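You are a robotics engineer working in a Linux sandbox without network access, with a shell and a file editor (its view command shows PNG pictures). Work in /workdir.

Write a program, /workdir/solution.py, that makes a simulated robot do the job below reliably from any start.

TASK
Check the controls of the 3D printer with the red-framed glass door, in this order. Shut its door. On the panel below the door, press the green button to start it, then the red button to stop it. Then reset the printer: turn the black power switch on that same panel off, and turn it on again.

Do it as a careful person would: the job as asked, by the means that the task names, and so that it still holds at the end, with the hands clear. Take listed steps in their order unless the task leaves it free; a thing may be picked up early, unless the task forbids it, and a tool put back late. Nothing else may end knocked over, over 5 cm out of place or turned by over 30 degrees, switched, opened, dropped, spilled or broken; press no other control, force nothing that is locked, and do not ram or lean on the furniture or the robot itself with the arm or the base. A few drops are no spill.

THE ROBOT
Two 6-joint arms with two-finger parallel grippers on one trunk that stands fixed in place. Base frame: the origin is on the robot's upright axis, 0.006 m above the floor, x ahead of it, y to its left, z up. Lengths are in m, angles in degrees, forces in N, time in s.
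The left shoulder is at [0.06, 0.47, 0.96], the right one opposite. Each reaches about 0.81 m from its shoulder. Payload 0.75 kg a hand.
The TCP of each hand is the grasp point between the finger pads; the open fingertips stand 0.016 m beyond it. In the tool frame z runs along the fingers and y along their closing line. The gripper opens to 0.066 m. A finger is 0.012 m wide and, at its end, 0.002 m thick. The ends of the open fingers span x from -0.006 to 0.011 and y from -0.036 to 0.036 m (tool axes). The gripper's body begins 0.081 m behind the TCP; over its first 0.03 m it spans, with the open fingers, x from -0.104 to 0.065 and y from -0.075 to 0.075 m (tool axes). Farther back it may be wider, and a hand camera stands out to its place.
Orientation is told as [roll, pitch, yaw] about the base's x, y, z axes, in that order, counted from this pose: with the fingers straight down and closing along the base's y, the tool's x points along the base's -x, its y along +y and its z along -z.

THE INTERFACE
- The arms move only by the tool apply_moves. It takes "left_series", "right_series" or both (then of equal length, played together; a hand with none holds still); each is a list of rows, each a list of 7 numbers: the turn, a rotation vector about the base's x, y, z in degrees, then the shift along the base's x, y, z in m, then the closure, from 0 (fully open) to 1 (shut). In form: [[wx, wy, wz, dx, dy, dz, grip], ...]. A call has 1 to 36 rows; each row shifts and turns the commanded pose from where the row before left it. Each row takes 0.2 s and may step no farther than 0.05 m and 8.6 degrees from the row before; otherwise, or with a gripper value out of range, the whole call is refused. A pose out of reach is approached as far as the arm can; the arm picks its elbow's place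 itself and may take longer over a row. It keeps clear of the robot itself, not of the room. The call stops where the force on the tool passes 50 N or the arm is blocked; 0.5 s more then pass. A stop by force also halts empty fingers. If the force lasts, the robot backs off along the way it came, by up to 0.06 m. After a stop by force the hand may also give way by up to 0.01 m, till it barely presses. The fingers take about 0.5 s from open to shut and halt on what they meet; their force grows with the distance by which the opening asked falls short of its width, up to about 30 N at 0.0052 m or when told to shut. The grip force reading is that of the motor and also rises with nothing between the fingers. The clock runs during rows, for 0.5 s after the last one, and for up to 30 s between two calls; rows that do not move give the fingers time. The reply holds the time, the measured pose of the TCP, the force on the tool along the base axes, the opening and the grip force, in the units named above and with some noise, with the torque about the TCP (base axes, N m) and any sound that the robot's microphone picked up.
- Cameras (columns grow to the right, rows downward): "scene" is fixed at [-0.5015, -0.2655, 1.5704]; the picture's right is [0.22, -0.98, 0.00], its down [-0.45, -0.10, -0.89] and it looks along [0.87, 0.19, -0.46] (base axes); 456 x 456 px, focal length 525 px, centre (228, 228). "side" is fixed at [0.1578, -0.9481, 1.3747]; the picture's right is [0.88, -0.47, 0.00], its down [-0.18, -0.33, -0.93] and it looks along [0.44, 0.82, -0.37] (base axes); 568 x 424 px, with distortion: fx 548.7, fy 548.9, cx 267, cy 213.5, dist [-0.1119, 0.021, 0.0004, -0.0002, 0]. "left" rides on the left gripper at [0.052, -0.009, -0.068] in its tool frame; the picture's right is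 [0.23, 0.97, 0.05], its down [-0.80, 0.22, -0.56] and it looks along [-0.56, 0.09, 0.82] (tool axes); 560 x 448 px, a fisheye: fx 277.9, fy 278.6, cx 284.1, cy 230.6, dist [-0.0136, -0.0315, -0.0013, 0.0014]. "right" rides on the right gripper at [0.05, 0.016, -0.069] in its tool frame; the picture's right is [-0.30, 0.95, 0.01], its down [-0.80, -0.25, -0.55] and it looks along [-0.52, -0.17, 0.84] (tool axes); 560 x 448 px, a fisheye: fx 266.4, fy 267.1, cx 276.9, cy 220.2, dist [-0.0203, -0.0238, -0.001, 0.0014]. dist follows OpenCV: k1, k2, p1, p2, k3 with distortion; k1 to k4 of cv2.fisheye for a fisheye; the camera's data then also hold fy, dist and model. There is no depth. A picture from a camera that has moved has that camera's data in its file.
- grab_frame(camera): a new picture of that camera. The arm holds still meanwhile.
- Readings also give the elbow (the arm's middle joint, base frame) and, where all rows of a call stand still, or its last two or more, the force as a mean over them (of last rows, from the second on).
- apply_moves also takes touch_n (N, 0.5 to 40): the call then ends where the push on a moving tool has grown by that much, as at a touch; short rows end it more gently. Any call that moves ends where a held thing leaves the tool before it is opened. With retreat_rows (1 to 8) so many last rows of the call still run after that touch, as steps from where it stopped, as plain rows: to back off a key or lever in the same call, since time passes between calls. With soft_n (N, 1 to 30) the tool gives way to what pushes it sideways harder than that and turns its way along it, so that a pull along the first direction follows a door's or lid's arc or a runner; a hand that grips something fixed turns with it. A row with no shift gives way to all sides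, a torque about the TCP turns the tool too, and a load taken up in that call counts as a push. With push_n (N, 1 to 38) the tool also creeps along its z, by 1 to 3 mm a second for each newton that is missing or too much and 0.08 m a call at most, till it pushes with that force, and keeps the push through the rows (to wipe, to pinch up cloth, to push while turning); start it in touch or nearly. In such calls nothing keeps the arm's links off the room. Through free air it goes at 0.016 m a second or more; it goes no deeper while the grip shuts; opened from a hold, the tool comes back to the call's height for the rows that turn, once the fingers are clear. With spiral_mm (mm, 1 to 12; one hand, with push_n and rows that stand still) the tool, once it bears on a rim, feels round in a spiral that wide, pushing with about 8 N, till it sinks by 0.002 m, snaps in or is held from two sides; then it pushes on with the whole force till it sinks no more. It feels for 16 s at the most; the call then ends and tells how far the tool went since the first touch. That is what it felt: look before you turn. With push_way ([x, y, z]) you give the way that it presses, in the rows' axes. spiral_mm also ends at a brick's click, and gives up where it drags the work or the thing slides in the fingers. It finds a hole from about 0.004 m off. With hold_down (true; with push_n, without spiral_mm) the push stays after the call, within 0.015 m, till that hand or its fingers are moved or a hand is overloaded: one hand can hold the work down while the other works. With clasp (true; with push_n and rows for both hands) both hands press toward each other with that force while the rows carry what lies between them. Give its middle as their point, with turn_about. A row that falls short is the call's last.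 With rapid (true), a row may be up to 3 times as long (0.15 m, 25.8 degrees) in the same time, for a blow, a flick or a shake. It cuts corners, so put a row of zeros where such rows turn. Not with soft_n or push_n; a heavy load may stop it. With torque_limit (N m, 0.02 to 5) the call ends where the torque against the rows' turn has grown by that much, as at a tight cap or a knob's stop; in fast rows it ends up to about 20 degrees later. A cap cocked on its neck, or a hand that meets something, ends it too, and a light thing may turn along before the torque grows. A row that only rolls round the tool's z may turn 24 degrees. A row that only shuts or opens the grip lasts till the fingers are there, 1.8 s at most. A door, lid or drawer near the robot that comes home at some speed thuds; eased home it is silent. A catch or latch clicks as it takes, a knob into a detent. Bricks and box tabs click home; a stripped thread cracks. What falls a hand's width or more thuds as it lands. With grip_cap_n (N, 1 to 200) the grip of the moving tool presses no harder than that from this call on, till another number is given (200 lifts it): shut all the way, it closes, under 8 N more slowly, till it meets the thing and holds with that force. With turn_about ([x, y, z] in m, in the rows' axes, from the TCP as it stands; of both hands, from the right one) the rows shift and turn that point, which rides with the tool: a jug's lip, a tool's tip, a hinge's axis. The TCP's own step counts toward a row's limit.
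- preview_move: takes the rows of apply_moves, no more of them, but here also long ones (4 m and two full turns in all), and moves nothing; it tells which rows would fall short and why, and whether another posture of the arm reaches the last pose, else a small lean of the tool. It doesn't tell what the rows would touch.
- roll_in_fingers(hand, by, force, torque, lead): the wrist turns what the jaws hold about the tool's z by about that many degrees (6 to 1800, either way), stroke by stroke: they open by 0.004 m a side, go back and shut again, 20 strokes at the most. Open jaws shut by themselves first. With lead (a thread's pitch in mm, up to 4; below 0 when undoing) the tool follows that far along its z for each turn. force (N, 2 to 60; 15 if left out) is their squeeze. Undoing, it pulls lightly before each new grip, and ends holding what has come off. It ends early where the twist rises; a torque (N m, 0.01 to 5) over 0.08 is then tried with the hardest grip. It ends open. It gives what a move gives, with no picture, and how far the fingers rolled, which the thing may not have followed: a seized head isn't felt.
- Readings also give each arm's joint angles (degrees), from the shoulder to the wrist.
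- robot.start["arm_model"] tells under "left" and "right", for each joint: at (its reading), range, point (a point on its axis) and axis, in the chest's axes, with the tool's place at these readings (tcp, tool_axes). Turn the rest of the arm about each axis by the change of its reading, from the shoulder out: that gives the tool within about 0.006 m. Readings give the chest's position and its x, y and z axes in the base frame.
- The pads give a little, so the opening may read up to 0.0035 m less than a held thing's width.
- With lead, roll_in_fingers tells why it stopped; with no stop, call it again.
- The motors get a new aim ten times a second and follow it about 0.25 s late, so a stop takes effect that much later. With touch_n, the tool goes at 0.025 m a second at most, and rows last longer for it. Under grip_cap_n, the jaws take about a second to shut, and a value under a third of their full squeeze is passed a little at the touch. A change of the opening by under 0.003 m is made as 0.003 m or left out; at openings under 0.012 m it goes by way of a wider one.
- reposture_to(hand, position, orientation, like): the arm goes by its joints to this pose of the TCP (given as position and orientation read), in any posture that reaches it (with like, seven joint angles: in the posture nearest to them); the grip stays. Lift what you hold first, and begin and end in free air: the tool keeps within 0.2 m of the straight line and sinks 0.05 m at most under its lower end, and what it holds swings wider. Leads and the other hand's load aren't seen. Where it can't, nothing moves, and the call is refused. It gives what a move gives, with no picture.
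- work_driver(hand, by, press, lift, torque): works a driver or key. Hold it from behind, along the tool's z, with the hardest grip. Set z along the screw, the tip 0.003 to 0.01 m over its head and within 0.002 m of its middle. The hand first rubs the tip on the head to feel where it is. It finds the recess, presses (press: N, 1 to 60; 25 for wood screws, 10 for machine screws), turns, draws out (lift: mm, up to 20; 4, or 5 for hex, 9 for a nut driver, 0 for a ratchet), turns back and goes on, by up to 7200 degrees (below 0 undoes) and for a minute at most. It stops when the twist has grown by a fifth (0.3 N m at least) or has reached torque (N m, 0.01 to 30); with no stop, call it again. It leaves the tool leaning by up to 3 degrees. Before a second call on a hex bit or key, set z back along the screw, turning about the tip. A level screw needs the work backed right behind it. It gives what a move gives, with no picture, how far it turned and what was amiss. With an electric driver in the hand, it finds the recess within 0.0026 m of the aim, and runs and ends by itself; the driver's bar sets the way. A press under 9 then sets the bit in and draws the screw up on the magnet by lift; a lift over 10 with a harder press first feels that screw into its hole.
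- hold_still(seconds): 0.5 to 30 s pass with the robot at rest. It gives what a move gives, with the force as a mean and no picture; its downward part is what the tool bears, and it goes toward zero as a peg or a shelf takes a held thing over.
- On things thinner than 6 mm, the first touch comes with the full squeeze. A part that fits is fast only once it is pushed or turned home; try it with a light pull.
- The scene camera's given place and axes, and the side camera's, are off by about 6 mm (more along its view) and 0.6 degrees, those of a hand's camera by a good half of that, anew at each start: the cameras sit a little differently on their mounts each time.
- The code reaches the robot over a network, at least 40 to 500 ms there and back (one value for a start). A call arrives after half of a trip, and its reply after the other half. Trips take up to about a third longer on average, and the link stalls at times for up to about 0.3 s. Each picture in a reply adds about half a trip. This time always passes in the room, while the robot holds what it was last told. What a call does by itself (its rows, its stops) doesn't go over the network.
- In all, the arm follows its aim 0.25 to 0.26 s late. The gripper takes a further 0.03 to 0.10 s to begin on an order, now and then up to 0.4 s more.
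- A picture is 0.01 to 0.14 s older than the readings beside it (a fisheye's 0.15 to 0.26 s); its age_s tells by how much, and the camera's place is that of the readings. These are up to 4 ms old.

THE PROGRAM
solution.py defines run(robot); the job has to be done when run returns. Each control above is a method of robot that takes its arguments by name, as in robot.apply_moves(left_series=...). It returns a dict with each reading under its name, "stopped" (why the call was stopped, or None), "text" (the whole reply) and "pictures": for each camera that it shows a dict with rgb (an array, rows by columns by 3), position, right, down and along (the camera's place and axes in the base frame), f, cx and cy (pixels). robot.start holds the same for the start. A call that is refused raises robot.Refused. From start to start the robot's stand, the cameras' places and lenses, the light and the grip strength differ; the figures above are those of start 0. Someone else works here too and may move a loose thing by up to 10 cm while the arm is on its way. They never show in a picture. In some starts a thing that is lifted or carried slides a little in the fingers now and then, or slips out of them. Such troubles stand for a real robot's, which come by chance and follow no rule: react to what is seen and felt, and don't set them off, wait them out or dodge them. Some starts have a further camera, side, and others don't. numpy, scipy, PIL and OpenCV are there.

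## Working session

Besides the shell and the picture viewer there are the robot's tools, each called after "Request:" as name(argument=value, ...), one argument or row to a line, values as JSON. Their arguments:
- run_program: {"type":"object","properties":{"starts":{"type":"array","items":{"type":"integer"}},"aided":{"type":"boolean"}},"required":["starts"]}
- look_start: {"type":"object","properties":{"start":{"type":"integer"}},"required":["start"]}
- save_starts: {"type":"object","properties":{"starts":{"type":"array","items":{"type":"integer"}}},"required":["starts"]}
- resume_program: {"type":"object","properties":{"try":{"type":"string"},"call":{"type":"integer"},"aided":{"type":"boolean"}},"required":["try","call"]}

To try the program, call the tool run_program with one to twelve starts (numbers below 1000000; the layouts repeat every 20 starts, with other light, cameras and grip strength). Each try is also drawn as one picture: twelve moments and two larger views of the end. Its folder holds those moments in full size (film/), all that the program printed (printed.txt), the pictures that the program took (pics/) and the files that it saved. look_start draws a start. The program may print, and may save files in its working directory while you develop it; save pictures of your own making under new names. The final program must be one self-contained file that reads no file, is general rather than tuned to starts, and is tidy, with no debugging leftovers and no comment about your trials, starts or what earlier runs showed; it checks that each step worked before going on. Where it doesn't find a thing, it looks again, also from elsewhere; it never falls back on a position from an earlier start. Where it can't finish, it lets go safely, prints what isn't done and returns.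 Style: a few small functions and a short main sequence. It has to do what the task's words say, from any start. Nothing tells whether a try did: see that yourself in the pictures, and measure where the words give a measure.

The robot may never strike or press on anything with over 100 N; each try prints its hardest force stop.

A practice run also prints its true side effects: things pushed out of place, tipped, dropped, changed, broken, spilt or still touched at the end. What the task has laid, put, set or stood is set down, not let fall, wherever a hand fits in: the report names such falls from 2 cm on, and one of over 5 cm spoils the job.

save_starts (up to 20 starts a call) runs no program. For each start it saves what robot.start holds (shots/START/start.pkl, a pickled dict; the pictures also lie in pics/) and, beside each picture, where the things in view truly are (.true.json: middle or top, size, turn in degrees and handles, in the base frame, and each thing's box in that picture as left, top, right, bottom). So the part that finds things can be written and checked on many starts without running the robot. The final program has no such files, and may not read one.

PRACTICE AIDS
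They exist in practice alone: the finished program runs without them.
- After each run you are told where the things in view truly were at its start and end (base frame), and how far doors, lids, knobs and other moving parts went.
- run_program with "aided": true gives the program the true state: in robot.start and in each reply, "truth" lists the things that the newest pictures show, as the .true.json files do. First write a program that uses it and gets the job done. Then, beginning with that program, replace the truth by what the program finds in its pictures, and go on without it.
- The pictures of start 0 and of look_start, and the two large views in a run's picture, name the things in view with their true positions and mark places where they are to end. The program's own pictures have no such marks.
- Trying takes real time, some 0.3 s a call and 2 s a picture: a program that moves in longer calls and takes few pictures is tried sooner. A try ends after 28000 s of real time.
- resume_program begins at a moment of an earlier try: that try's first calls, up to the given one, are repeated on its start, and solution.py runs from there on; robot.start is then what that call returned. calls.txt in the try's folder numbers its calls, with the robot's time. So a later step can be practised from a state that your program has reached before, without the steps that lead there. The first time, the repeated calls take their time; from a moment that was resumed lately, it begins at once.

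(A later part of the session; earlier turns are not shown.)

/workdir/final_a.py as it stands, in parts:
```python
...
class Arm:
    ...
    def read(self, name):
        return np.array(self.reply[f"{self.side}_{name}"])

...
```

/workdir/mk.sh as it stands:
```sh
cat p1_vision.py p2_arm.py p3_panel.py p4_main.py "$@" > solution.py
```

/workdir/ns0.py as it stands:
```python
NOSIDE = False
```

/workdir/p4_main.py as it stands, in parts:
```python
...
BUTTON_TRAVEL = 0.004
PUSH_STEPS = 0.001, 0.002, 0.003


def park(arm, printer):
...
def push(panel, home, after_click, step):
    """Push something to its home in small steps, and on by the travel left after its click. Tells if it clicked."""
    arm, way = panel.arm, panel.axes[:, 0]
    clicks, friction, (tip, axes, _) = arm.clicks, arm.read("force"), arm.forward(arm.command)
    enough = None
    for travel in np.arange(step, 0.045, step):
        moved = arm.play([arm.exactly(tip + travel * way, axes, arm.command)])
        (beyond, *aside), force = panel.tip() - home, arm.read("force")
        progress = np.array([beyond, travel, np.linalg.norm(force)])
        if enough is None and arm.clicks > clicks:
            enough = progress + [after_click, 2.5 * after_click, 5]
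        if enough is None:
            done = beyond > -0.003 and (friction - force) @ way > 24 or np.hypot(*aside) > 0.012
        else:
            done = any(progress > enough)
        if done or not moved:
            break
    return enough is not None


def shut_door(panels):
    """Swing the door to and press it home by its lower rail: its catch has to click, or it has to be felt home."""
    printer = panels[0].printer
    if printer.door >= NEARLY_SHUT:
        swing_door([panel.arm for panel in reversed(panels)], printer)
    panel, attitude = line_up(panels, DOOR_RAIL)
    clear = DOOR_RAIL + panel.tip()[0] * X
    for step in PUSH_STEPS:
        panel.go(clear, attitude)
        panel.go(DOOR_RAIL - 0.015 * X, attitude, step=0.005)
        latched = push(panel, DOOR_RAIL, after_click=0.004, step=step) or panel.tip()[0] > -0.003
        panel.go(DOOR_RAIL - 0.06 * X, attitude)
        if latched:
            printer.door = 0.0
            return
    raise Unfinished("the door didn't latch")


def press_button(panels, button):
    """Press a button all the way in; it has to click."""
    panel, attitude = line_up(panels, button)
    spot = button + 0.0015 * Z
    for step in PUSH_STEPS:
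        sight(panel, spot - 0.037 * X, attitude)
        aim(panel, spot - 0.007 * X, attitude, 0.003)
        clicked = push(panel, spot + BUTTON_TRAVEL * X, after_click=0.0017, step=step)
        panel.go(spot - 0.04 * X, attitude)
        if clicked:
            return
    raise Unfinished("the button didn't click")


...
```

Request:
run_program(
  starts=[111,112,113,114,115,116,117,118,119,528],
)

```text
start 111: the program ran to its end; ended at 248 s after 150 calls; force stops 0; side effects: none; picture: runs/023_start111/film.png
truly, at the start (base frame, m): test printer door middle [0.392, 0.202, 1.095], turned to 67.0 degrees (shut 0.0, open 110.0); test printer print cube button middle [0.576, 0.059, 0.868], slid to -0.0 (shut 0.0, open 0.004); test printer stop button middle [0.572, -0.008, 0.868], slid to -0.0 (shut 0.0, open 0.004); test printer power switch middle [0.559, -0.075, 0.868], turned to 90.0 degrees (shut 0.0, open 90.0)
truly, at the end (base frame, m): test printer door middle [0.59, 0.063, 1.095], turned to 0.0 degrees (shut 0.0, open 110.0); test printer print cube button middle [0.576, 0.059, 0.868], slid to -0.0 (shut 0.0, open 0.004); test printer stop button middle [0.572, -0.008, 0.868], slid to -0.0 (shut 0.0, open 0.004); test printer power switch middle [0.559, -0.075, 0.868], turned to 90.0 degrees (shut 0.0, open 90.0); filament spool middle [0.603, -0.488, 0.851], turned 87.0 degrees
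truly, parts that move: test printer door turns from 0 (shut) to 110 (open) degrees: 67 at the start, 0 to 67 on the way, 0 at the end; test printer print cube button slides from 0 (shut) to 4 (open) mm: -0 at the start, -0 to 4 on the way, -0 at the end; test printer stop button slides from 0 (shut) to 4 (open) mm: -0 at the start, -0 to 4 on the way, -0 at the end; test printer power switch turns from 0 (shut) to 90 (open) degrees: 90 at the start, -0 to 90 on the way, 90 at the end; test printer print head slides from 0 (shut) to 260 (open) mm: 0 at the start, 0 to 0 on the way, 0 at the end

start 112: the program ran to its end; ended at 308 s after 159 calls; force stops 0; side effects: none; picture: runs/023_start112/film.png
truly, at the start (base frame, m): test printer door middle [0.356, 0.138, 1.091], turned to 81.6 degrees (shut 0.0, open 110.0); test printer print cube button middle [0.548, -0.064, 0.864], slid to -0.0 (shut 0.0, open 0.004); test printer stop button middle [0.541, -0.132, 0.864], slid to -0.0 (shut 0.0, open 0.004); test printer power switch middle [0.526, -0.198, 0.864], turned to 90.0 degrees (shut 0.0, open 90.0)
truly, at the end (base frame, m): test printer door middle [0.561, -0.061, 1.091], turned to 0.0 degrees (shut 0.0, open 110.0); test printer print cube button middle [0.548, -0.064, 0.864], slid to -0.0 (shut 0.0, open 0.004); test printer stop button middle [0.541, -0.132, 0.864], slid to -0.0 (shut 0.0, open 0.004); test printer power switch middle [0.526, -0.198, 0.864], turned to 90.0 degrees (shut 0.0, open 90.0); viewing booth lamp dial middle [0.623, 0.774, 1.269], turned to 0.0 degrees (shut 0.0, open 150.0); filament spool middle [0.581, -0.597, 0.847], turned 76.0 degrees
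truly, parts that move: test printer door turns from 0 (shut) to 110 (open) degrees: 81.6 at the start, 0 to 81.6 on the way, 0 at the end; test printer print cube button slides from 0 (shut) to 4 (open) mm: -0 at the start, -0 to 4 on the way, -0 at the end; test printer stop button slides from 0 (shut) to 4 (open) mm: -0 at the start, -0 to 4 on the way, -0 at the end; test printer power switch turns from 0 (shut) to 90 (open) degrees: 90 at the start, -0 to 90 on the way, 90 at the end; viewing booth lamp dial turns from 0 (shut) to 150 (open) degrees: 0 at the start, 0 to 0 on the way, 0 at the end; test printer print head slides from 0 (shut) to 260 (open) mm: 0 at the start, 0 to 0 on the way, 0 at the end

start 113: the program ran to its end; ended at 248 s after 157 calls; force stops 0; side effects: none; picture: runs/023_start113/film.png
truly, at the start (base frame, m): test printer door middle [0.36, 0.178, 1.098], turned to 79.1 degrees (shut 0.0, open 110.0); test printer print cube button middle [0.568, 0.004, 0.87], slid to -0.0 (shut 0.0, open 0.004); test printer stop button middle [0.569, -0.063, 0.87], slid to -0.0 (shut 0.0, open 0.004); test printer power switch middle [0.56, -0.131, 0.87], turned to 90.0 degrees (shut 0.0, open 90.0)
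truly, at the end (base frame, m): test printer door middle [0.581, 0.009, 1.098], turned to 0.0 degrees (shut 0.0, open 110.0); test printer print cube button middle [0.568, 0.004, 0.87], slid to -0.0 (shut 0.0, open 0.004); test printer stop button middle [0.569, -0.063, 0.87], slid to -0.0 (shut 0.0, open 0.004); test printer power switch middle [0.56, -0.131, 0.87], turned to 90.0 degrees (shut 0.0, open 90.0)
truly, parts that move: test printer door turns from 0 (shut) to 110 (open) degrees: 79.1 at the start, 0 to 79.1 on the way, 0 at the end; test printer print cube button slides from 0 (shut) to 4 (open) mm: -0 at the start, -0 to 4 on the way, -0 at the end; test printer stop button slides from 0 (shut) to 4 (open) mm: -0 at the start, -0 to 4 on the way, -0 at the end; test printer power switch turns from 0 (shut) to 90 (open) degrees: 90 at the start, -0 to 90 on the way, 90 at the end; test printer print head slides from 0 (shut) to 260 (open) mm: 0 at the start, 0 to 0 on the way, 0 at the end

start 114: the program ran to its end; ended at 244 s after 143 calls; force stops 0; side effects: none; picture: runs/023_start114/film.png
truly, at the start (base frame, m): test printer door middle [0.525, -0.3, 1.105], turned to 71.3 degrees (shut 0.0, open 110.0); test printer print cube button middle [0.589, -0.539, 0.878], slid to -0.0 (shut 0.0, open 0.004); test printer stop button middle [0.547, -0.591, 0.878], slid to -0.0 (shut 0.0, open 0.004); test printer power switch middle [0.498, -0.639, 0.878], turned to 90.0 degrees (shut 0.0, open 90.0)
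truly, at the end (base frame, m): test printer door middle [0.602, -0.544, 1.105], turned to 0.0 degrees (shut 0.0, open 110.0); test printer print cube button middle [0.589, -0.539, 0.878], slid to -0.0 (shut 0.0, open 0.004); test printer stop button middle [0.547, -0.591, 0.878], slid to -0.0 (shut 0.0, open 0.004); test printer power switch middle [0.498, -0.639, 0.878], turned to 90.0 degrees (shut 0.0, open 90.0)
truly, parts that move: test printer door turns from 0 (shut) to 110 (open) degrees: 71.3 at the start, 0 to 71.3 on the way, 0 at the end; test printer print cube button slides from 0 (shut) to 4 (open) mm: -0 at the start, -0 to 4 on the way, -0 at the end; test printer stop button slides from 0 (shut) to 4 (open) mm: -0 at the start, -0 to 4 on the way, -0 at the end; test printer power switch turns from 0 (shut) to 90 (open) degrees: 90 at the start, -0 to 90 on the way, 90 at the end; test printer print head slides from 0 (shut) to 260 (open) mm: 0 at the start, 0 to 0 on the way, 0 at the end

start 115: the program ran to its end; ended at 218 s after 134 calls; force stops 0; side effects: none; picture: runs/023_start115/film.png
truly, at the start (base frame, m): test printer door middle [0.556, -0.348, 1.1], turned to 59.4 degrees (shut 0.0, open 110.0); test printer print cube button middle [0.607, -0.549, 0.873], slid to -0.0 (shut 0.0, open 0.004); test printer stop button middle [0.559, -0.597, 0.873], slid to -0.0 (shut 0.0, open 0.004); test printer power switch middle [0.505, -0.638, 0.873], turned to 90.0 degrees (shut 0.0, open 90.0)
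truly, at the end (base frame, m): test printer door middle [0.619, -0.556, 1.1], turned to 0.0 degrees (shut 0.0, open 110.0); test printer print cube button middle [0.607, -0.549, 0.873], slid to -0.0 (shut 0.0, open 0.004); test printer stop button middle [0.559, -0.597, 0.873], slid to -0.0 (shut 0.0, open 0.004); test printer power switch middle [0.505, -0.638, 0.873], turned to 90.0 degrees (shut 0.0, open 90.0)
truly, parts that move: test printer door turns from 0 (shut) to 110 (open) degrees: 59.4 at the start, 0 to 59.4 on the way, 0 at the end; test printer print cube button slides from 0 (shut) to 4 (open) mm: -0 at the start, -0 to 4 on the way, -0 at the end; test printer stop button slides from 0 (shut) to 4 (open) mm: -0 at the start, -0 to 4 on the way, -0 at the end; test printer power switch turns from 0 (shut) to 90 (open) degrees: 90 at the start, -0 to 90 on the way, 90 at the end; test printer print head slides from 0 (shut) to 260 (open) mm: 0 at the start, 0 to 0 on the way, 0 at the end

start 116: the program ran to its end; ended at 245 s after 156 calls; force stops 0; side effects: none; picture: runs/023_start116/film.png
truly, at the start (base frame, m): test printer door middle [0.495, -0.173, 1.098], turned to 54.4 degrees (shut 0.0, open 110.0); test printer print cube button middle [0.57, -0.348, 0.871], slid to -0.0 (shut 0.0, open 0.004); test printer stop button middle [0.528, -0.401, 0.871], slid to -0.0 (shut 0.0, open 0.004); test printer power switch middle [0.478, -0.448, 0.871], turned to 90.0 degrees (shut 0.0, open 90.0)
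truly, at the end (base frame, m): test printer door middle [0.583, -0.353, 1.098], turned to -0.0 degrees (shut 0.0, open 110.0); test printer print cube button middle [0.57, -0.348, 0.871], slid to -0.0 (shut 0.0, open 0.004); test printer stop button middle [0.528, -0.401, 0.871], slid to -0.0 (shut 0.0, open 0.004); test printer power switch middle [0.478, -0.448, 0.871], turned to 90.0 degrees (shut 0.0, open 90.0)
truly, parts that move: test printer door turns from 0 (shut) to 110 (open) degrees: 54.4 at the start, -0 to 54.4 on the way, -0 at the end; test printer print cube button slides from 0 (shut) to 4 (open) mm: -0 at the start, -0 to 3.7 on the way, -0 at the end; test printer stop button slides from 0 (shut) to 4 (open) mm: -0 at the start, -0 to 3 on the way, -0 at the end; test printer power switch turns from 0 (shut) to 90 (open) degrees: 90 at the start, -0 to 90 on the way, 90 at the end; test printer print head slides from 0 (shut) to 260 (open) mm: 0 at the start, 0 to 0 on the way, 0 at the end

start 117: the program ran to its end; ended at 278 s after 159 calls; force stops 0; side effects: none; picture: runs/023_start117/film.png
truly, at the start (base frame, m): test printer door middle [0.399, 0.235, 1.099], turned to 89.2 degrees (shut 0.0, open 110.0); test printer print cube button middle [0.604, 0.015, 0.872], slid to -0.0 (shut 0.0, open 0.004); test printer stop button middle [0.602, -0.052, 0.872], slid to -0.0 (shut 0.0, open 0.004); test printer power switch middle [0.591, -0.12, 0.872], turned to 90.0 degrees (shut 0.0, open 90.0)
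truly, at the end (base frame, m): test printer door middle [0.618, 0.019, 1.099], turned to -0.0 degrees (shut 0.0, open 110.0); test printer print cube button middle [0.604, 0.015, 0.872], slid to -0.0 (shut 0.0, open 0.004); test printer stop button middle [0.602, -0.052, 0.872], slid to -0.0 (shut 0.0, open 0.004); test printer power switch middle [0.591, -0.12, 0.872], turned to 90.0 degrees (shut 0.0, open 90.0)
truly, parts that move: test printer door turns from 0 (shut) to 110 (open) degrees: 89.2 at the start, 0 to 89.2 on the way, -0 at the end; test printer print cube button slides from 0 (shut) to 4 (open) mm: -0 at the start, -0 to 4 on the way, -0 at the end; test printer stop button slides from 0 (shut) to 4 (open) mm: -0 at the start, -0 to 4 on the way, -0 at the end; test printer power switch turns from 0 (shut) to 90 (open) degrees: 90 at the start, -0 to 90 on the way, 90 at the end; test printer print head slides from 0 (shut) to 260 (open) mm: 0 at the start, 0 to 0 on the way, 0 at the end

start 118: the program ran to its end; ended at 244 s after 157 calls; force stops 0; side effects: none; picture: runs/023_start118/film.png
truly, at the start (base frame, m): test printer door middle [0.383, 0.213, 1.102], turned to 84.1 degrees (shut 0.0, open 110.0); test printer print cube button middle [0.585, 0.011, 0.875], slid to -0.0 (shut 0.0, open 0.004); test printer stop button middle [0.582, -0.057, 0.875], slid to -0.0 (shut 0.0, open 0.004); test printer power switch middle [0.57, -0.124, 0.875], turned to 90.0 degrees (shut 0.0, open 90.0)
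truly, at the end (base frame, m): test printer door middle [0.598, 0.014, 1.102], turned to -0.0 degrees (shut 0.0, open 110.0); test printer print cube button middle [0.585, 0.011, 0.875], slid to -0.0 (shut 0.0, open 0.004); test printer stop button middle [0.582, -0.057, 0.875], slid to -0.0 (shut 0.0, open 0.004); test printer power switch middle [0.57, -0.124, 0.875], turned to 90.0 degrees (shut 0.0, open 90.0)
truly, parts that move: test printer door turns from 0 (shut) to 110 (open) degrees: 84.1 at the start, 0 to 84.1 on the way, -0 at the end; test printer print cube button slides from 0 (shut) to 4 (open) mm: -0 at the start, -0 to 4 on the way, -0 at the end; test printer stop button slides from 0 (shut) to 4 (open) mm: -0 at the start, -0 to 4 on the way, -0 at the end; test printer power switch turns from 0 (shut) to 90 (open) degrees: 90 at the start, -0 to 90 on the way, 90 at the end; test printer print head slides from 0 (shut) to 260 (open) mm: 0 at the start, 0 to 0 on the way, 0 at the end

start 119: the program ran to its end; ended at 270 s after 169 calls; force stops 0; side effects: none; picture: runs/023_start119/film.png
truly, at the start (base frame, m): test printer door middle [0.386, 0.199, 1.097], turned to 80.9 degrees (shut 0.0, open 110.0); test printer print cube button middle [0.584, 0.005, 0.869], slid to -0.0 (shut 0.0, open 0.004); test printer stop button middle [0.58, -0.062, 0.869], slid to -0.0 (shut 0.0, open 0.004); test printer power switch middle [0.566, -0.129, 0.869], turned to 90.0 degrees (shut 0.0, open 90.0)
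truly, at the end (base frame, m): test printer door middle [0.597, 0.008, 1.097], turned to -0.0 degrees (shut 0.0, open 110.0); test printer print cube button middle [0.584, 0.005, 0.869], slid to -0.0 (shut 0.0, open 0.004); test printer stop button middle [0.58, -0.062, 0.869], slid to -0.0 (shut 0.0, open 0.004); test printer power switch middle [0.566, -0.129, 0.869], turned to 90.0 degrees (shut 0.0, open 90.0)
truly, parts that move: test printer door turns from 0 (shut) to 110 (open) degrees: 80.9 at the start, -0 to 80.9 on the way, -0 at the end; test printer print cube button slides from 0 (shut) to 4 (open) mm: -0 at the start, -0 to 4 on the way, -0 at the end; test printer stop button slides from 0 (shut) to 4 (open) mm: -0 at the start, -0 to 4 on the way, -0 at the end; test printer power switch turns from 0 (shut) to 90 (open) degrees: 90 at the start, -0 to 90 on the way, 90 at the end; test printer print head slides from 0 (shut) to 260 (open) mm: 0 at the start, 0 to 0 on the way, 0 at the end

start 528: the simulator could not run this start; take another
```

```bash
cd /workdir && cat clk.py; wc -c runs/023_start*/printed.txt | tail -1; sh mk.sh spy.py ns0.py
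```

```text
import sys,glob,re,numpy as np
for d in sorted(glob.glob('runs/*')):
    if int(d[5:8])<int(sys.argv[1]): continue
    o=[];n=0;c=None
    for l in open(d+'/log.txt'):
        m=re.search(r'apply . 1 .* F \[(.*?)\]',l)
        if m:
            f=np.linalg.norm(np.array(m[1].split(),float));n+=1
            if n==2:f0=f
            if 'click' in l:c=(n,f)
        if l.startswith('# push'):
            o.append(f'{f0:.0f}>{c[1]:.0f}>{f:.0f}({c[0]}+{n-c[0]})' if c else f'none {n}');n=0;c=None
    print(d[5:],*o)
0 total
```

Request:
run_program(
  starts=[116],
)

```text
start 116: the program ran to its end; ended at 244 s after 158 calls; force stops 0; side effects: none; picture: runs/024_start116/film.png
truly, at the start (base frame, m): test printer door middle [0.495, -0.173, 1.098], turned to 54.4 degrees (shut 0.0, open 110.0); test printer print cube button middle [0.57, -0.348, 0.871], slid to -0.0 (shut 0.0, open 0.004); test printer stop button middle [0.528, -0.401, 0.871], slid to -0.0 (shut 0.0, open 0.004); test printer power switch middle [0.478, -0.448, 0.871], turned to 90.0 degrees (shut 0.0, open 90.0)
truly, at the end (base frame, m): test printer door middle [0.583, -0.353, 1.098], turned to -0.0 degrees (shut 0.0, open 110.0); test printer print cube button middle [0.57, -0.348, 0.871], slid to -0.0 (shut 0.0, open 0.004); test printer stop button middle [0.528, -0.401, 0.871], slid to -0.0 (shut 0.0, open 0.004); test printer power switch middle [0.478, -0.448, 0.871], turned to 90.0 degrees (shut 0.0, open 90.0)
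truly, parts that move: test printer door turns from 0 (shut) to 110 (open) degrees: 54.4 at the start, 0 to 54.4 on the way, -0 at the end; test printer print cube button slides from 0 (shut) to 4 (open) mm: -0 at the start, -0 to 3.7 on the way, -0 at the end; test printer stop button slides from 0 (shut) to 4 (open) mm: -0 at the start, -0 to 4 on the way, -0 at the end; test printer power switch turns from 0 (shut) to 90 (open) degrees: 90 at the start, -0 to 90 on the way, 90 at the end; test printer print head slides from 0 (shut) to 260 (open) mm: 0 at the start, 0 to 0 on the way, 0 at the end
```

```bash
cd /workdir && sh mk.sh; d=$(ls -d runs/*_start116 | tail -1); echo $d; awk '/shut_door DONE/{f=1} f{print} /press_button DONE/{n++; if(n==2) exit}' $d/log.txt | grep -v glide | cut -c1-170
```

```text
runs/024_start116
# shut_door DONE
# attitude_at [ 0 17 1]
65 apply r 19 t 128 p [ 519.7 -337.1 872.5] q [ 39 36 106 94 -71 -38] F [-10 -10 6] M [12 0 18] w 0.0
# go [ -48 -223 -44] err [-0.9 -2.6 -0.9]
66 pic right
# fit 304 tip [ -40.5 -231.3 -41.5] moved [ 8.3 -5.8 3.5] rot [ 1.4 -0.5 -3.2]
67 apply r 3 t 130 p [ 519.8 -325.6 870.8] q [ 40 36 104 95 -71 -39] F [-10 -10 6] M [-28 -25 -17] w 0.0
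# go [ -48 -223 -44] err [-0.3 0.2 0.3]
68 apply r 5 t 132 p [ 541.9 -346.4 869.7] q [ 36 37 103 92 -68 -40] F [-14 -7 6] M [-15 -12 -32] w 0.0
# go [ -18 -223 -44] err [ 0. -0.2 -0.5]
69 pic right
# fit 269 tip [ -17.8 -223.8 -45.2] moved [ 0.1 -0.8 -0.7] rot [ 1.6 -0.3 -3.2]
70 apply r 1 t 133 p [ 544. -347.7 869.2] q [ 36 37 103 92 -68 -40] F [-13 -7 5] M [-12 -14 -38] w 0.0
71 apply r 1 t 134 p [ 544. -347.7 869.2] q [ 36 37 103 92 -68 -40] F [-12 -7 5] M [-18 -17 -41] w 0.0
72 apply r 1 t 135 p [ 544.9 -348.3 868.7] q [ 36 38 103 92 -68 -40] F [-12 -7 5] M [-10 -14 -35] w 0.0
73 apply r 1 t 135 p [ 545.8 -349.1 868.9] q [ 36 38 103 92 -68 -40] F [-10 -6 5] M [-14 -10 -35] w 0.0
74 apply r 1 t 136 p [ 545.8 -349.2 868.8] q [ 36 38 103 92 -68 -40] F [-13 -7 6] M [-18 -15 -35] w 0.0
75 apply r 1 t 137 p [ 546.6 -350.2 868.8] q [ 36 38 103 92 -68 -40] F [-11 -5 5] M [-15 -15 -38] w 0.0
76 apply r 1 t 138 p [ 546.7 -350.3 868.7] q [ 35 38 103 92 -68 -40] F [-11 -5 6] M [-15 -11 -38] w 0.0
77 apply r 1 t 139 p [ 546.8 -350.4 868.7] q [ 35 38 103 92 -68 -40] F [-15 -5 6] M [-17 -15 -41] w 0.0
78 apply r 1 t 140 p [ 546.8 -350.4 868.7] q [ 35 38 103 92 -68 -40] F [-15 -6 6] M [-15 -16 -39] w 0.0
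79 apply r 1 t 141 p [ 546.9 -350.5 868.7] q [ 35 38 103 92 -68 -40] F [-15 -4 6] M [-19 -12 -41] w 0.0
80 apply r 1 t 142 p [ 547.2 -350.9 868.6] q [ 35 38 103 92 -68 -40] F [-19 -5 7] M [-19 -17 -39] w 0.0
81 apply r 1 t 142 p [ 547.9 -351.4 868.4] q [ 35 38 103 92 -67 -40] F [-23 -5 9] M [-22 -14 -35] w 0.0
82 apply r 1 t 143 p [ 548.2 -351.7 868.4] q [ 35 38 103 92 -67 -40] F [-23 -6 8] M [-25 -23 -33] w 0.0
83 apply r 1 t 144 p [ 548.3 -351.8 868.4] q [ 35 38 103 92 -67 -40] F [-24 -6 9] M [-24 -18 -33] w 0.0
84 apply r 1 t 145 p [ 548.6 -352. 868.7] q [ 35 38 103 92 -67 -41] F [-24 -4 9] M [-17 -15 -49] w 0.0
85 apply r 1 t 146 p [ 549. -352.3 868.7] q [ 35 38 103 91 -67 -41] F [-23 -2 9] M [-21 -14 -45] w 0.0 ['heard: click']
86 apply r 1 t 147 p [ 549. -352.3 868.7] q [ 35 38 103 91 -67 -41] F [-23 -3 8] M [-20 -16 -46] w 0.0
87 apply r 1 t 148 p [ 549.3 -352.2 868.5] q [ 35 38 103 91 -67 -41] F [-23 -3 8] M [-23 -15 -49] w 0.0
88 apply r 1 t 148 p [ 549.8 -352.6 868.5] q [ 35 38 103 91 -67 -41] F [-28 -4 8] M [-29 -18 -35] w 0.0
89 apply r 1 t 149 p [ 550.2 -353. 868.5] q [ 35 38 103 91 -67 -41] F [-28 -4 10] M [-19 -15 -45] w 0.0
# push True [ 0 0 -2]
90 apply r 6 t 151 p [ 515.2 -325.4 864.2] q [ 41 37 105 95 -71 -39] F [ 12 10 -10] M [19 15 41] w 0.0
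# go [ -51 -223 -44] err [-0.7 -3.8 -7.2]
# press_button DONE
# attitude_at [ 0 18 1]
91 apply r 8 t 154 p [ 475.9 -373.4 870.3] q [ 39 30 120 91 -69 -30] F [ 8 10 -10] M [-25 -13 -28] w 0.0
# go [ -48 -290 -44] err [-0.2 2.1 0.6]
92 pic right
# fit 273 tip [ -51.5 -285.6 -45.4] moved [-3.3 2.8 -2. ] rot [ 1.4 -0.3 -3.4]
93 apply r 2 t 155 p [ 475.8 -380. 871.9] q [ 38 29 121 91 -69 -30] F [ 9 10 -10] M [-20 -14 -31] w 0.0
# go [ -48 -290 -44] err [ 0.9 -0.1 0.4]
94 apply r 4 t 157 p [ 497. -399.5 872.3] q [ 34 29 120 87 -67 -31] F [-12 -6 6] M [-20 -16 -35] w 0.0
# go [ -18 -290 -44] err [-0.3 0.1 1.1]
95 pic right
# fit 220 tip [ -19.3 -293. -43.8] moved [-1. -2.6 -0.9] rot [ 1.6 -0.3 -3.3]
96 apply r 1 t 158 p [ 498.6 -399.3 872.1] q [ 33 30 119 87 -66 -31] F [-11 -6 5] M [-17 -17 -34] w 0.0
97 apply r 1 t 159 p [ 499.1 -400.1 871.8] q [ 33 30 119 87 -66 -31] F [-10 -4 5] M [-18 -18 -32] w 0.0
98 apply r 1 t 160 p [ 499.3 -400.2 871.4] q [ 33 30 119 87 -66 -31] F [-11 -5 6] M [-16 -15 -32] w 0.0
99 apply r 1 t 160 p [ 500.1 -401.4 871.3] q [ 33 30 119 87 -66 -31] F [-10 -4 5] M [-21 -13 -35] w 0.0
100 apply r 1 t 161 p [ 500.9 -402.7 871.4] q [ 33 30 119 86 -66 -31] F [-10 -4 5] M [-20 -14 -32] w 0.0
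101 apply r 1 t 162 p [ 500.9 -403.4 871.2] q [ 33 30 119 86 -66 -31] F [-12 -4 5] M [-18 -18 -30] w 0.0
102 apply r 1 t 163 p [ 502.2 -404.3 871.7] q [ 32 30 119 86 -66 -31] F [-12 -6 5] M [-17 -17 -25] w 0.0
103 apply r 1 t 164 p [ 502.4 -404.5 871.6] q [ 32 30 119 86 -66 -31] F [-11 -3 7] M [-17 -12 -33] w 0.0
104 apply r 1 t 165 p [ 502.6 -404.7 871.6] q [ 32 30 119 86 -66 -31] F [-15 -5 7] M [-22 -20 -33] w 0.0
105 apply r 1 t 166 p [ 503.4 -404.9 871.3] q [ 32 30 119 86 -66 -31] F [-17 -3 7] M [-26 -19 -33] w 0.0
106 apply r 1 t 167 p [ 503.6 -405.1 871.3] q [ 32 30 119 86 -66 -31] F [-17 -2 6] M [-19 -20 -37] w 0.0
107 apply r 1 t 167 p [ 503.7 -405.1 871.3] q [ 32 30 119 86 -66 -31] F [-18 -3 7] M [-20 -24 -36] w 0.0
108 apply r 1 t 168 p [ 504.4 -405.7 871.4] q [ 32 30 119 86 -66 -31] F [-20 -2 8] M [-18 -14 -37] w 0.0
109 apply r 1 t 169 p [ 504.7 -406. 871.4] q [ 32 30 119 86 -66 -31] F [-21 -2 9] M [-20 -19 -36] w 0.0
110 apply r 1 t 170 p [ 505.1 -406.4 871.5] q [ 32 30 119 86 -65 -31] F [-21 -2 8] M [-19 -19 -38] w 0.0 ['heard: click']
111 apply r 1 t 171 p [ 505.3 -406.6 871.5] q [ 32 30 119 86 -65 -31] F [-23 -2 8] M [-18 -20 -37] w 0.0
112 apply r 1 t 172 p [ 505.7 -406.9 871.3] q [ 32 30 119 85 -65 -31] F [-23 0 9] M [-20 -19 -40] w 0.0
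113 apply r 1 t 172 p [ 506.2 -407.2 871.2] q [ 32 30 119 85 -65 -31] F [-28 -4 11] M [-10 -5 2] w 0.0
# push True [ 0 -2 -1]
114 apply r 6 t 174 p [ 474.2 -378. 872.3] q [ 39 29 121 91 -69 -30] F [ 11 6 -10] M [21 18 31] w 0.0
# go [ -51 -290 -44] err [ 0.3 -2.3 -0.3]
# press_button DONE
```

```bash
cd /workdir && python3 - <<'E'
p='p4_main.py'; s=open(p).read()
s=s.replace("enough = progress + [after_click, 2.5 * after_click, 5]","enough = progress + [after_click, 3 * after_click, np.clip(FIRM_PUSH - progress[2], 5, 10)]")
s=s.replace("PUSH_STEPS = 0.001, 0.002, 0.003\n","PUSH_STEPS = 0.001, 0.002, 0.003\nFIRM_PUSH = 38.0\n")
s=s.replace("after_click=0.0017","after_click=0.0019").replace("after_click=0.004","after_click=0.0035")
open(p,'w').write(s)
E
grep -n "after_click\|FIRM" p4_main.py; sed -i 's/    if int(d\[5:8\])<int(sys.argv\[1\]): continue/    if int(d[5:8])<int(sys.argv[1]) or not glob.glob(d+"\/log.txt"): continue/' clk.py; python3 clk.py 18; sh mk.sh spy.py ns0.py; python3 -c "import solution"
```

```text
12:FIRM_PUSH = 38.0
156:def push(panel, home, after_click, step):
166:            enough = progress + [after_click, 3 * after_click, np.clip(FIRM_PUSH - progress[2], 5, 10)]
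186:        latched = push(panel, DOOR_RAIL, after_click=0.0035, step=step) or panel.tip()[0] > -0.003
201:        clicked = push(panel, spot + BUTTON_TRAVEL * X, after_click=0.0019, step=step)
018_start42 18>17>23(14+3) 27>25>31(11+2) 22>23>28(10+5)
018_start43 19>31>37(18+4) 27>40>42(9+2) 25>36>45(12+3)
018_start45 19>28>35(14+5) 22>26>32(9+3) 20>20>36(11+3)
018_start46 13>25>26(15+5) 19>24>33(11+2) 16>18>24(8+4)
018_start47 16>17>25(16+4) 26>28>39(9+3) 17>23>29(10+3)
018_start48 22>26>31(15+4) 29>28>34(10+2) 26>31>35(9+1)
018_start49 19>19>25(13+5) 12>17>24(13+4) 12>12>17(10+4)
018_start50 15>15>17(11+4) 20>22>30(11+2) 17>20>21(10+2)
018_start54 14>22>27(16+3) 12>19>23(8+3) 13>15>23(7+3)
018_start58 18>25>31(15+4) 25>32>40(11+3) 20>25>31(11+3)
021_start108 21>23>34(14+4) 28>34>42(11+2) 27>30>36(10+1)
024_start116 13>13>20(13+7) 15>25>30(16+4) 12>23>30(15+3)
```

Request:
run_program(
  starts=[116],
)

```text
start 116: the program ran to its end; ended at 248 s after 163 calls; force stops 0; side effects: none; picture: runs/025_start116/film.png
truly, at the start (base frame, m): test printer door middle [0.495, -0.173, 1.098], turned to 54.4 degrees (shut 0.0, open 110.0); test printer print cube button middle [0.57, -0.348, 0.871], slid to -0.0 (shut 0.0, open 0.004); test printer stop button middle [0.528, -0.401, 0.871], slid to -0.0 (shut 0.0, open 0.004); test printer power switch middle [0.478, -0.448, 0.871], turned to 90.0 degrees (shut 0.0, open 90.0)
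truly, at the end (base frame, m): test printer door middle [0.583, -0.353, 1.098], turned to 0.0 degrees (shut 0.0, open 110.0); test printer print cube button middle [0.57, -0.348, 0.871], slid to -0.0 (shut 0.0, open 0.004); test printer stop button middle [0.528, -0.401, 0.871], slid to -0.0 (shut 0.0, open 0.004); test printer power switch middle [0.478, -0.448, 0.871], turned to 90.0 degrees (shut 0.0, open 90.0)
truly, parts that move: test printer door turns from 0 (shut) to 110 (open) degrees: 54.4 at the start, 0 to 54.4 on the way, 0 at the end; test printer print cube button slides from 0 (shut) to 4 (open) mm: -0 at the start, -0 to 4 on the way, -0 at the end; test printer stop button slides from 0 (shut) to 4 (open) mm: -0 at the start, -0 to 4 on the way, -0 at the end; test printer power switch turns from 0 (shut) to 90 (open) degrees: 90 at the start, -0 to 90 on the way, 90 at the end; test printer print head slides from 0 (shut) to 260 (open) mm: 0 at the start, 0 to 0 on the way, 0 at the end
```

```bash
cd /workdir && python3 clk.py 25; sh mk.sh; python3 -c "import solution"; awk 'length>120' solution.py | wc -l
```

```text
025_start116 12>13>17(14+5) 7>23>33(18+6) 14>22>28(13+5)
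0
```

Request:
run_program(
  starts=[200,201,202,203,204,205,206,207,208,209],
)

```text
start 200: the program ran to its end; ended at 268 s after 159 calls; force stops 0; side effects: none; picture: runs/026_start200/film.png
truly, at the start (base frame, m): test printer door middle [0.447, -0.051, 1.091], turned to 90.1 degrees (shut 0.0, open 110.0); test printer print cube button middle [0.666, -0.26, 0.864], slid to -0.0 (shut 0.0, open 0.004); test printer stop button middle [0.668, -0.328, 0.864], slid to -0.0 (shut 0.0, open 0.004); test printer power switch middle [0.662, -0.396, 0.864], turned to 90.0 degrees (shut 0.0, open 90.0); viewing booth lamp dial middle [0.636, 0.58, 1.269], turned to 0.0 degrees (shut 0.0, open 150.0)
truly, at the end (base frame, m): test printer door middle [0.679, -0.256, 1.091], turned to -0.0 degrees (shut 0.0, open 110.0); test printer print cube button middle [0.666, -0.26, 0.864], slid to -0.0 (shut 0.0, open 0.004); test printer stop button middle [0.668, -0.328, 0.864], slid to -0.0 (shut 0.0, open 0.004); test printer power switch middle [0.662, -0.396, 0.864], turned to 90.0 degrees (shut 0.0, open 90.0); viewing booth lamp dial middle [0.636, 0.58, 1.269], turned to 0.0 degrees (shut 0.0, open 150.0)
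truly, parts that move: test printer door turns from 0 (shut) to 110 (open) degrees: 90.1 at the start, 0 to 90.1 on the way, -0 at the end; test printer print cube button slides from 0 (shut) to 4 (open) mm: -0 at the start, -0 to 4 on the way, -0 at the end; test printer stop button slides from 0 (shut) to 4 (open) mm: -0 at the start, -0 to 4 on the way, -0 at the end; test printer power switch turns from 0 (shut) to 90 (open) degrees: 90 at the start, -0 to 90 on the way, 90 at the end; viewing booth lamp dial turns from 0 (shut) to 150 (open) degrees: 0 at the start, 0 to 0 on the way, 0 at the end; test printer print head slides from 0 (shut) to 260 (open) mm: 0 at the start, 0 to 0 on the way, 0 at the end

start 201: the program ran to its end; ended at 264 s after 163 calls; force stops 0; side effects: none; picture: runs/026_start201/film.png
truly, at the start (base frame, m): test printer door middle [0.313, 0.151, 1.093], turned to 91.2 degrees (shut 0.0, open 110.0); test printer print cube button middle [0.524, -0.072, 0.865], slid to -0.0 (shut 0.0, open 0.004); test printer stop button middle [0.523, -0.139, 0.865], slid to -0.0 (shut 0.0, open 0.004); test printer power switch middle [0.514, -0.207, 0.865], turned to 90.0 degrees (shut 0.0, open 90.0); viewing booth lamp dial middle [0.528, 0.77, 1.27], turned to 0.0 degrees (shut 0.0, open 150.0)
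truly, at the end (base frame, m): test printer door middle [0.537, -0.068, 1.093], turned to 0.0 degrees (shut 0.0, open 110.0); test printer print cube button middle [0.524, -0.072, 0.865], slid to -0.0 (shut 0.0, open 0.004); test printer stop button middle [0.523, -0.139, 0.865], slid to -0.0 (shut 0.0, open 0.004); test printer power switch middle [0.514, -0.207, 0.865], turned to 90.0 degrees (shut 0.0, open 90.0)
truly, parts that move: test printer door turns from 0 (shut) to 110 (open) degrees: 91.2 at the start, 0 to 91.2 on the way, 0 at the end; test printer print cube button slides from 0 (shut) to 4 (open) mm: -0 at the start, -0 to 4 on the way, -0 at the end; test printer stop button slides from 0 (shut) to 4 (open) mm: -0 at the start, -0 to 4 on the way, -0 at the end; test printer power switch turns from 0 (shut) to 90 (open) degrees: 90 at the start, -0 to 90 on the way, 90 at the end; viewing booth lamp dial turns from 0 (shut) to 150 (open) degrees: 0 at the start, 0 to 0 on the way, 0 at the end; test printer print head slides from 0 (shut) to 260 (open) mm: 0 at the start, 0 to 0 on the way, 0 at the end

start 202: the program ran to its end; ended at 280 s after 171 calls; force stops 0; side effects: none; picture: runs/026_start202/film.png
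truly, at the start (base frame, m): test printer door middle [0.444, 0.197, 1.103], turned to 84.5 degrees (shut 0.0, open 110.0); test printer print cube button middle [0.631, -0.022, 0.876], slid to -0.0 (shut 0.0, open 0.004); test printer stop button middle [0.623, -0.089, 0.876], slid to -0.0 (shut 0.0, open 0.004); test printer power switch middle [0.606, -0.155, 0.876], turned to 90.0 degrees (shut 0.0, open 90.0)
truly, at the end (base frame, m): test printer door middle [0.644, -0.019, 1.103], turned to 0.0 degrees (shut 0.0, open 110.0); test printer print cube button middle [0.631, -0.022, 0.876], slid to -0.0 (shut 0.0, open 0.004); test printer stop button middle [0.623, -0.089, 0.876], slid to -0.0 (shut 0.0, open 0.004); test printer power switch middle [0.606, -0.155, 0.876], turned to 90.0 degrees (shut 0.0, open 90.0)
truly, parts that move: test printer door turns from 0 (shut) to 110 (open) degrees: 84.5 at the start, 0 to 84.5 on the way, 0 at the end; test printer print cube button slides from 0 (shut) to 4 (open) mm: -0 at the start, -0 to 4 on the way, -0 at the end; test printer stop button slides from 0 (shut) to 4 (open) mm: -0 at the start, -0 to 4 on the way, -0 at the end; test printer power switch turns from 0 (shut) to 90 (open) degrees: 90 at the start, -0 to 90 on the way, 90 at the end; test printer print head slides from 0 (shut) to 260 (open) mm: 0 at the start, 0 to 0 on the way, 0 at the end

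start 203: the program ran to its end; ended at 308 s after 159 calls; force stops 0; side effects: none; picture: runs/026_start203/film.png
truly, at the start (base frame, m): test printer door middle [0.444, 0.147, 1.098], turned to 66.7 degrees (shut 0.0, open 110.0); test printer print cube button middle [0.633, 0.013, 0.871], slid to -0.0 (shut 0.0, open 0.004); test printer stop button middle [0.632, -0.055, 0.871], slid to -0.0 (shut 0.0, open 0.004); test printer power switch middle [0.621, -0.122, 0.871], turned to 90.0 degrees (shut 0.0, open 90.0)
truly, at the end (base frame, m): test printer door middle [0.646, 0.017, 1.098], turned to 0.0 degrees (shut 0.0, open 110.0); test printer print cube button middle [0.633, 0.013, 0.871], slid to -0.0 (shut 0.0, open 0.004); test printer stop button middle [0.632, -0.055, 0.871], slid to -0.0 (shut 0.0, open 0.004); test printer power switch middle [0.621, -0.122, 0.871], turned to 90.0 degrees (shut 0.0, open 90.0)
truly, parts that move: test printer door turns from 0 (shut) to 110 (open) degrees: 66.7 at the start, 0 to 66.7 on the way, 0 at the end; test printer print cube button slides from 0 (shut) to 4 (open) mm: -0 at the start, -0 to 4 on the way, -0 at the end; test printer stop button slides from 0 (shut) to 4 (open) mm: -0 at the start, -0 to 4 on the way, -0 at the end; test printer power switch turns from 0 (shut) to 90 (open) degrees: 90 at the start, -0 to 90 on the way, 90 at the end; test printer print head slides from 0 (shut) to 260 (open) mm: 0 at the start, 0 to 0 on the way, 0 at the end

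start 204: the program ran to its end; ended at 259 s after 153 calls; force stops 0; side effects: none; picture: runs/026_start204/film.png
truly, at the start (base frame, m): test printer door middle [0.544, -0.353, 1.105], turned to 63.3 degrees (shut 0.0, open 110.0); test printer print cube button middle [0.571, -0.572, 0.877], slid to -0.0 (shut 0.0, open 0.004); test printer stop button middle [0.519, -0.615, 0.877], slid to -0.0 (shut 0.0, open 0.004); test printer power switch middle [0.461, -0.651, 0.877], turned to 90.0 degrees (shut 0.0, open 90.0)
truly, at the end (base frame, m): test printer door middle [0.583, -0.579, 1.105], turned to 0.0 degrees (shut 0.0, open 110.0); test printer print cube button middle [0.571, -0.572, 0.877], slid to -0.0 (shut 0.0, open 0.004); test printer stop button middle [0.519, -0.615, 0.877], slid to -0.0 (shut 0.0, open 0.004); test printer power switch middle [0.461, -0.651, 0.877], turned to 90.0 degrees (shut 0.0, open 90.0)
truly, parts that move: test printer door turns from 0 (shut) to 110 (open) degrees: 63.3 at the start, 0 to 63.3 on the way, 0 at the end; test printer print cube button slides from 0 (shut) to 4 (open) mm: -0 at the start, -0 to 4 on the way, -0 at the end; test printer stop button slides from 0 (shut) to 4 (open) mm: -0 at the start, -0 to 4 on the way, -0 at the end; test printer power switch turns from 0 (shut) to 90 (open) degrees: 90 at the start, -0 to 90 on the way, 90 at the end; test printer print head slides from 0 (shut) to 260 (open) mm: 0 at the start, 0 to 0 on the way, 0 at the end

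start 205: the program ran to its end; ended at 257 s after 156 calls; force stops 0; side effects: none; picture: runs/026_start205/film.png
truly, at the start (base frame, m): test printer door middle [0.42, 0.17, 1.104], turned to 97.5 degrees (shut 0.0, open 110.0); test printer print cube button middle [0.654, -0.053, 0.877], slid to -0.0 (shut 0.0, open 0.004); test printer stop button middle [0.66, -0.121, 0.877], slid to -0.0 (shut 0.0, open 0.004); test printer power switch middle [0.658, -0.189, 0.877], turned to 90.0 degrees (shut 0.0, open 90.0); viewing booth lamp dial middle [0.572, 0.784, 1.282], turned to 0.0 degrees (shut 0.0, open 150.0)
truly, at the end (base frame, m): test printer door middle [0.667, -0.048, 1.104], turned to -0.0 degrees (shut 0.0, open 110.0); test printer print cube button middle [0.654, -0.053, 0.877], slid to -0.0 (shut 0.0, open 0.004); test printer stop button middle [0.66, -0.121, 0.877], slid to -0.0 (shut 0.0, open 0.004); test printer power switch middle [0.658, -0.189, 0.877], turned to 90.0 degrees (shut 0.0, open 90.0); viewing booth lamp dial middle [0.572, 0.784, 1.282], turned to 0.0 degrees (shut 0.0, open 150.0)
truly, parts that move: test printer door turns from 0 (shut) to 110 (open) degrees: 97.5 at the start, -0 to 97.5 on the way, -0 at the end; test printer print cube button slides from 0 (shut) to 4 (open) mm: -0 at the start, -0 to 4 on the way, -0 at the end; test printer stop button slides from 0 (shut) to 4 (open) mm: -0 at the start, -0 to 4 on the way, -0 at the end; test printer power switch turns from 0 (shut) to 90 (open) degrees: 90 at the start, -0 to 90 on the way, 90 at the end; viewing booth lamp dial turns from 0 (shut) to 150 (open) degrees: 0 at the start, 0 to 0 on the way, 0 at the end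; test printer print head slides from 0 (shut) to 260 (open) mm: 0 at the start, 0 to 0 on the way, 0 at the end

start 206: the program ran to its end; ended at 263 s after 167 calls; force stops 0; side effects: none; picture: runs/026_start206/film.png
truly, at the start (base frame, m): test printer door middle [0.308, 0.158, 1.087], turned to 86.5 degrees (shut 0.0, open 110.0); test printer print cube button middle [0.518, -0.047, 0.86], slid to -0.0 (shut 0.0, open 0.004); test printer stop button middle [0.517, -0.114, 0.86], slid to -0.0 (shut 0.0, open 0.004); test printer power switch middle [0.507, -0.182, 0.86], turned to 90.0 degrees (shut 0.0, open 90.0); viewing booth lamp dial middle [0.524, 0.794, 1.265], turned to 0.0 degrees (shut 0.0, open 150.0)
truly, at the end (base frame, m): test printer door middle [0.531, -0.043, 1.087], turned to -0.0 degrees (shut 0.0, open 110.0); test printer print cube button middle [0.518, -0.047, 0.86], slid to -0.0 (shut 0.0, open 0.004); test printer stop button middle [0.517, -0.114, 0.86], slid to -0.0 (shut 0.0, open 0.004); test printer power switch middle [0.507, -0.182, 0.86], turned to 90.0 degrees (shut 0.0, open 90.0)
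truly, parts that move: test printer door turns from 0 (shut) to 110 (open) degrees: 86.5 at the start, 0 to 86.5 on the way, -0 at the end; test printer print cube button slides from 0 (shut) to 4 (open) mm: -0 at the start, -0 to 4 on the way, -0 at the end; test printer stop button slides from 0 (shut) to 4 (open) mm: -0 at the start, -0 to 4 on the way, -0 at the end; test printer power switch turns from 0 (shut) to 90 (open) degrees: 90 at the start, -0 to 90 on the way, 90 at the end; viewing booth lamp dial turns from 0 (shut) to 150 (open) degrees: 0 at the start, 0 to 0 on the way, 0 at the end; test printer print head slides from 0 (shut) to 260 (open) mm: 0 at the start, 0 to 0 on the way, 0 at the end

start 207: the program ran to its end; ended at 267 s after 161 calls; force stops 0; side effects: none; picture: runs/026_start207/film.png
truly, at the start (base frame, m): test printer door middle [0.438, 0.139, 1.09], turned to 66.8 degrees (shut 0.0, open 110.0); test printer print cube button middle [0.631, 0.011, 0.862], slid to -0.0 (shut 0.0, open 0.004); test printer stop button middle [0.632, -0.057, 0.862], slid to -0.0 (shut 0.0, open 0.004); test printer power switch middle [0.623, -0.125, 0.862], turned to 90.0 degrees (shut 0.0, open 90.0)
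truly, at the end (base frame, m): test printer door middle [0.644, 0.015, 1.09], turned to -0.0 degrees (shut 0.0, open 110.0); test printer print cube button middle [0.631, 0.011, 0.862], slid to -0.0 (shut 0.0, open 0.004); test printer stop button middle [0.632, -0.057, 0.862], slid to -0.0 (shut 0.0, open 0.004); test printer power switch middle [0.623, -0.125, 0.862], turned to 90.0 degrees (shut 0.0, open 90.0)
truly, parts that move: test printer door turns from 0 (shut) to 110 (open) degrees: 66.8 at the start, -0 to 66.8 on the way, -0 at the end; test printer print cube button slides from 0 (shut) to 4 (open) mm: -0 at the start, -0 to 4 on the way, -0 at the end; test printer stop button slides from 0 (shut) to 4 (open) mm: -0 at the start, -0 to 4 on the way, -0 at the end; test printer power switch turns from 0 (shut) to 90 (open) degrees: 90 at the start, -0 to 90 on the way, 90 at the end; test printer print head slides from 0 (shut) to 260 (open) mm: 0 at the start, 0 to 0 on the way, 0 at the end

start 208: the program ran to its end; ended at 402 s after 226 calls; force stops 0; side effects: none; picture: runs/026_start208/film.png
truly, at the start (base frame, m): test printer door middle [0.433, 0.321, 1.095], turned to 110.0 degrees (shut 0.0, open 110.0); test printer print cube button middle [0.659, 0.049, 0.868], slid to -0.0 (shut 0.0, open 0.004); test printer stop button middle [0.665, -0.018, 0.868], slid to -0.0 (shut 0.0, open 0.004); test printer power switch middle [0.662, -0.087, 0.868], turned to 90.0 degrees (shut 0.0, open 90.0)
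truly, at the end (base frame, m): test printer door middle [0.672, 0.054, 1.095], turned to -0.0 degrees (shut 0.0, open 110.0); test printer print cube button middle [0.659, 0.049, 0.868], slid to -0.0 (shut 0.0, open 0.004); test printer stop button middle [0.665, -0.018, 0.868], slid to -0.0 (shut 0.0, open 0.004); test printer power switch middle [0.662, -0.087, 0.868], turned to 90.0 degrees (shut 0.0, open 90.0)
truly, parts that move: test printer door turns from 0 (shut) to 110 (open) degrees: 110 at the start, -0 to 110 on the way, -0 at the end; test printer print cube button slides from 0 (shut) to 4 (open) mm: -0 at the start, -0 to 3.9 on the way, -0 at the end; test printer stop button slides from 0 (shut) to 4 (open) mm: -0 at the start, -0 to 4 on the way, -0 at the end; test printer power switch turns from 0 (shut) to 90 (open) degrees: 90 at the start, -0 to 90 on the way, 90 at the end; test printer print head slides from 0 (shut) to 260 (open) mm: 0 at the start, 0 to 0 on the way, 0 at the end

start 209: the program ran to its end; ended at 255 s after 159 calls; force stops 0; side effects: none; picture: runs/026_start209/film.png
truly, at the start (base frame, m): test printer door middle [0.475, -0.299, 1.101], turned to 60.3 degrees (shut 0.0, open 110.0); test printer print cube button middle [0.503, -0.508, 0.874], slid to -0.0 (shut 0.0, open 0.004); test printer stop button middle [0.45, -0.55, 0.874], slid to -0.0 (shut 0.0, open 0.004); test printer power switch middle [0.391, -0.585, 0.874], turned to 90.0 degrees (shut 0.0, open 90.0)
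truly, at the end (base frame, m): test printer door middle [0.514, -0.515, 1.101], turned to 0.0 degrees (shut 0.0, open 110.0); test printer print cube button middle [0.503, -0.508, 0.874], slid to -0.0 (shut 0.0, open 0.004); test printer stop button middle [0.45, -0.55, 0.874], slid to -0.0 (shut 0.0, open 0.004); test printer power switch middle [0.391, -0.585, 0.874], turned to 90.0 degrees (shut 0.0, open 90.0); build plate middle [0.632, -0.659, 0.97], turned 38.0 degrees; test printer print head middle [0.738, -0.568, 1.101], slid to 0.0 (shut 0.0, open 0.26)
truly, parts that move: test printer door turns from 0 (shut) to 110 (open) degrees: 60.3 at the start, 0 to 60.3 on the way, 0 at the end; test printer print cube button slides from 0 (shut) to 4 (open) mm: -0 at the start, -0 to 4 on the way, -0 at the end; test printer stop button slides from 0 (shut) to 4 (open) mm: -0 at the start, -0 to 4 on the way, -0 at the end; test printer power switch turns from 0 (shut) to 90 (open) degrees: 90 at the start, -0 to 90 on the way, 90 at the end; test printer print head slides from 0 (shut) to 260 (open) mm: 0 at the start, 0 to 0 on the way, 0 at the end
```

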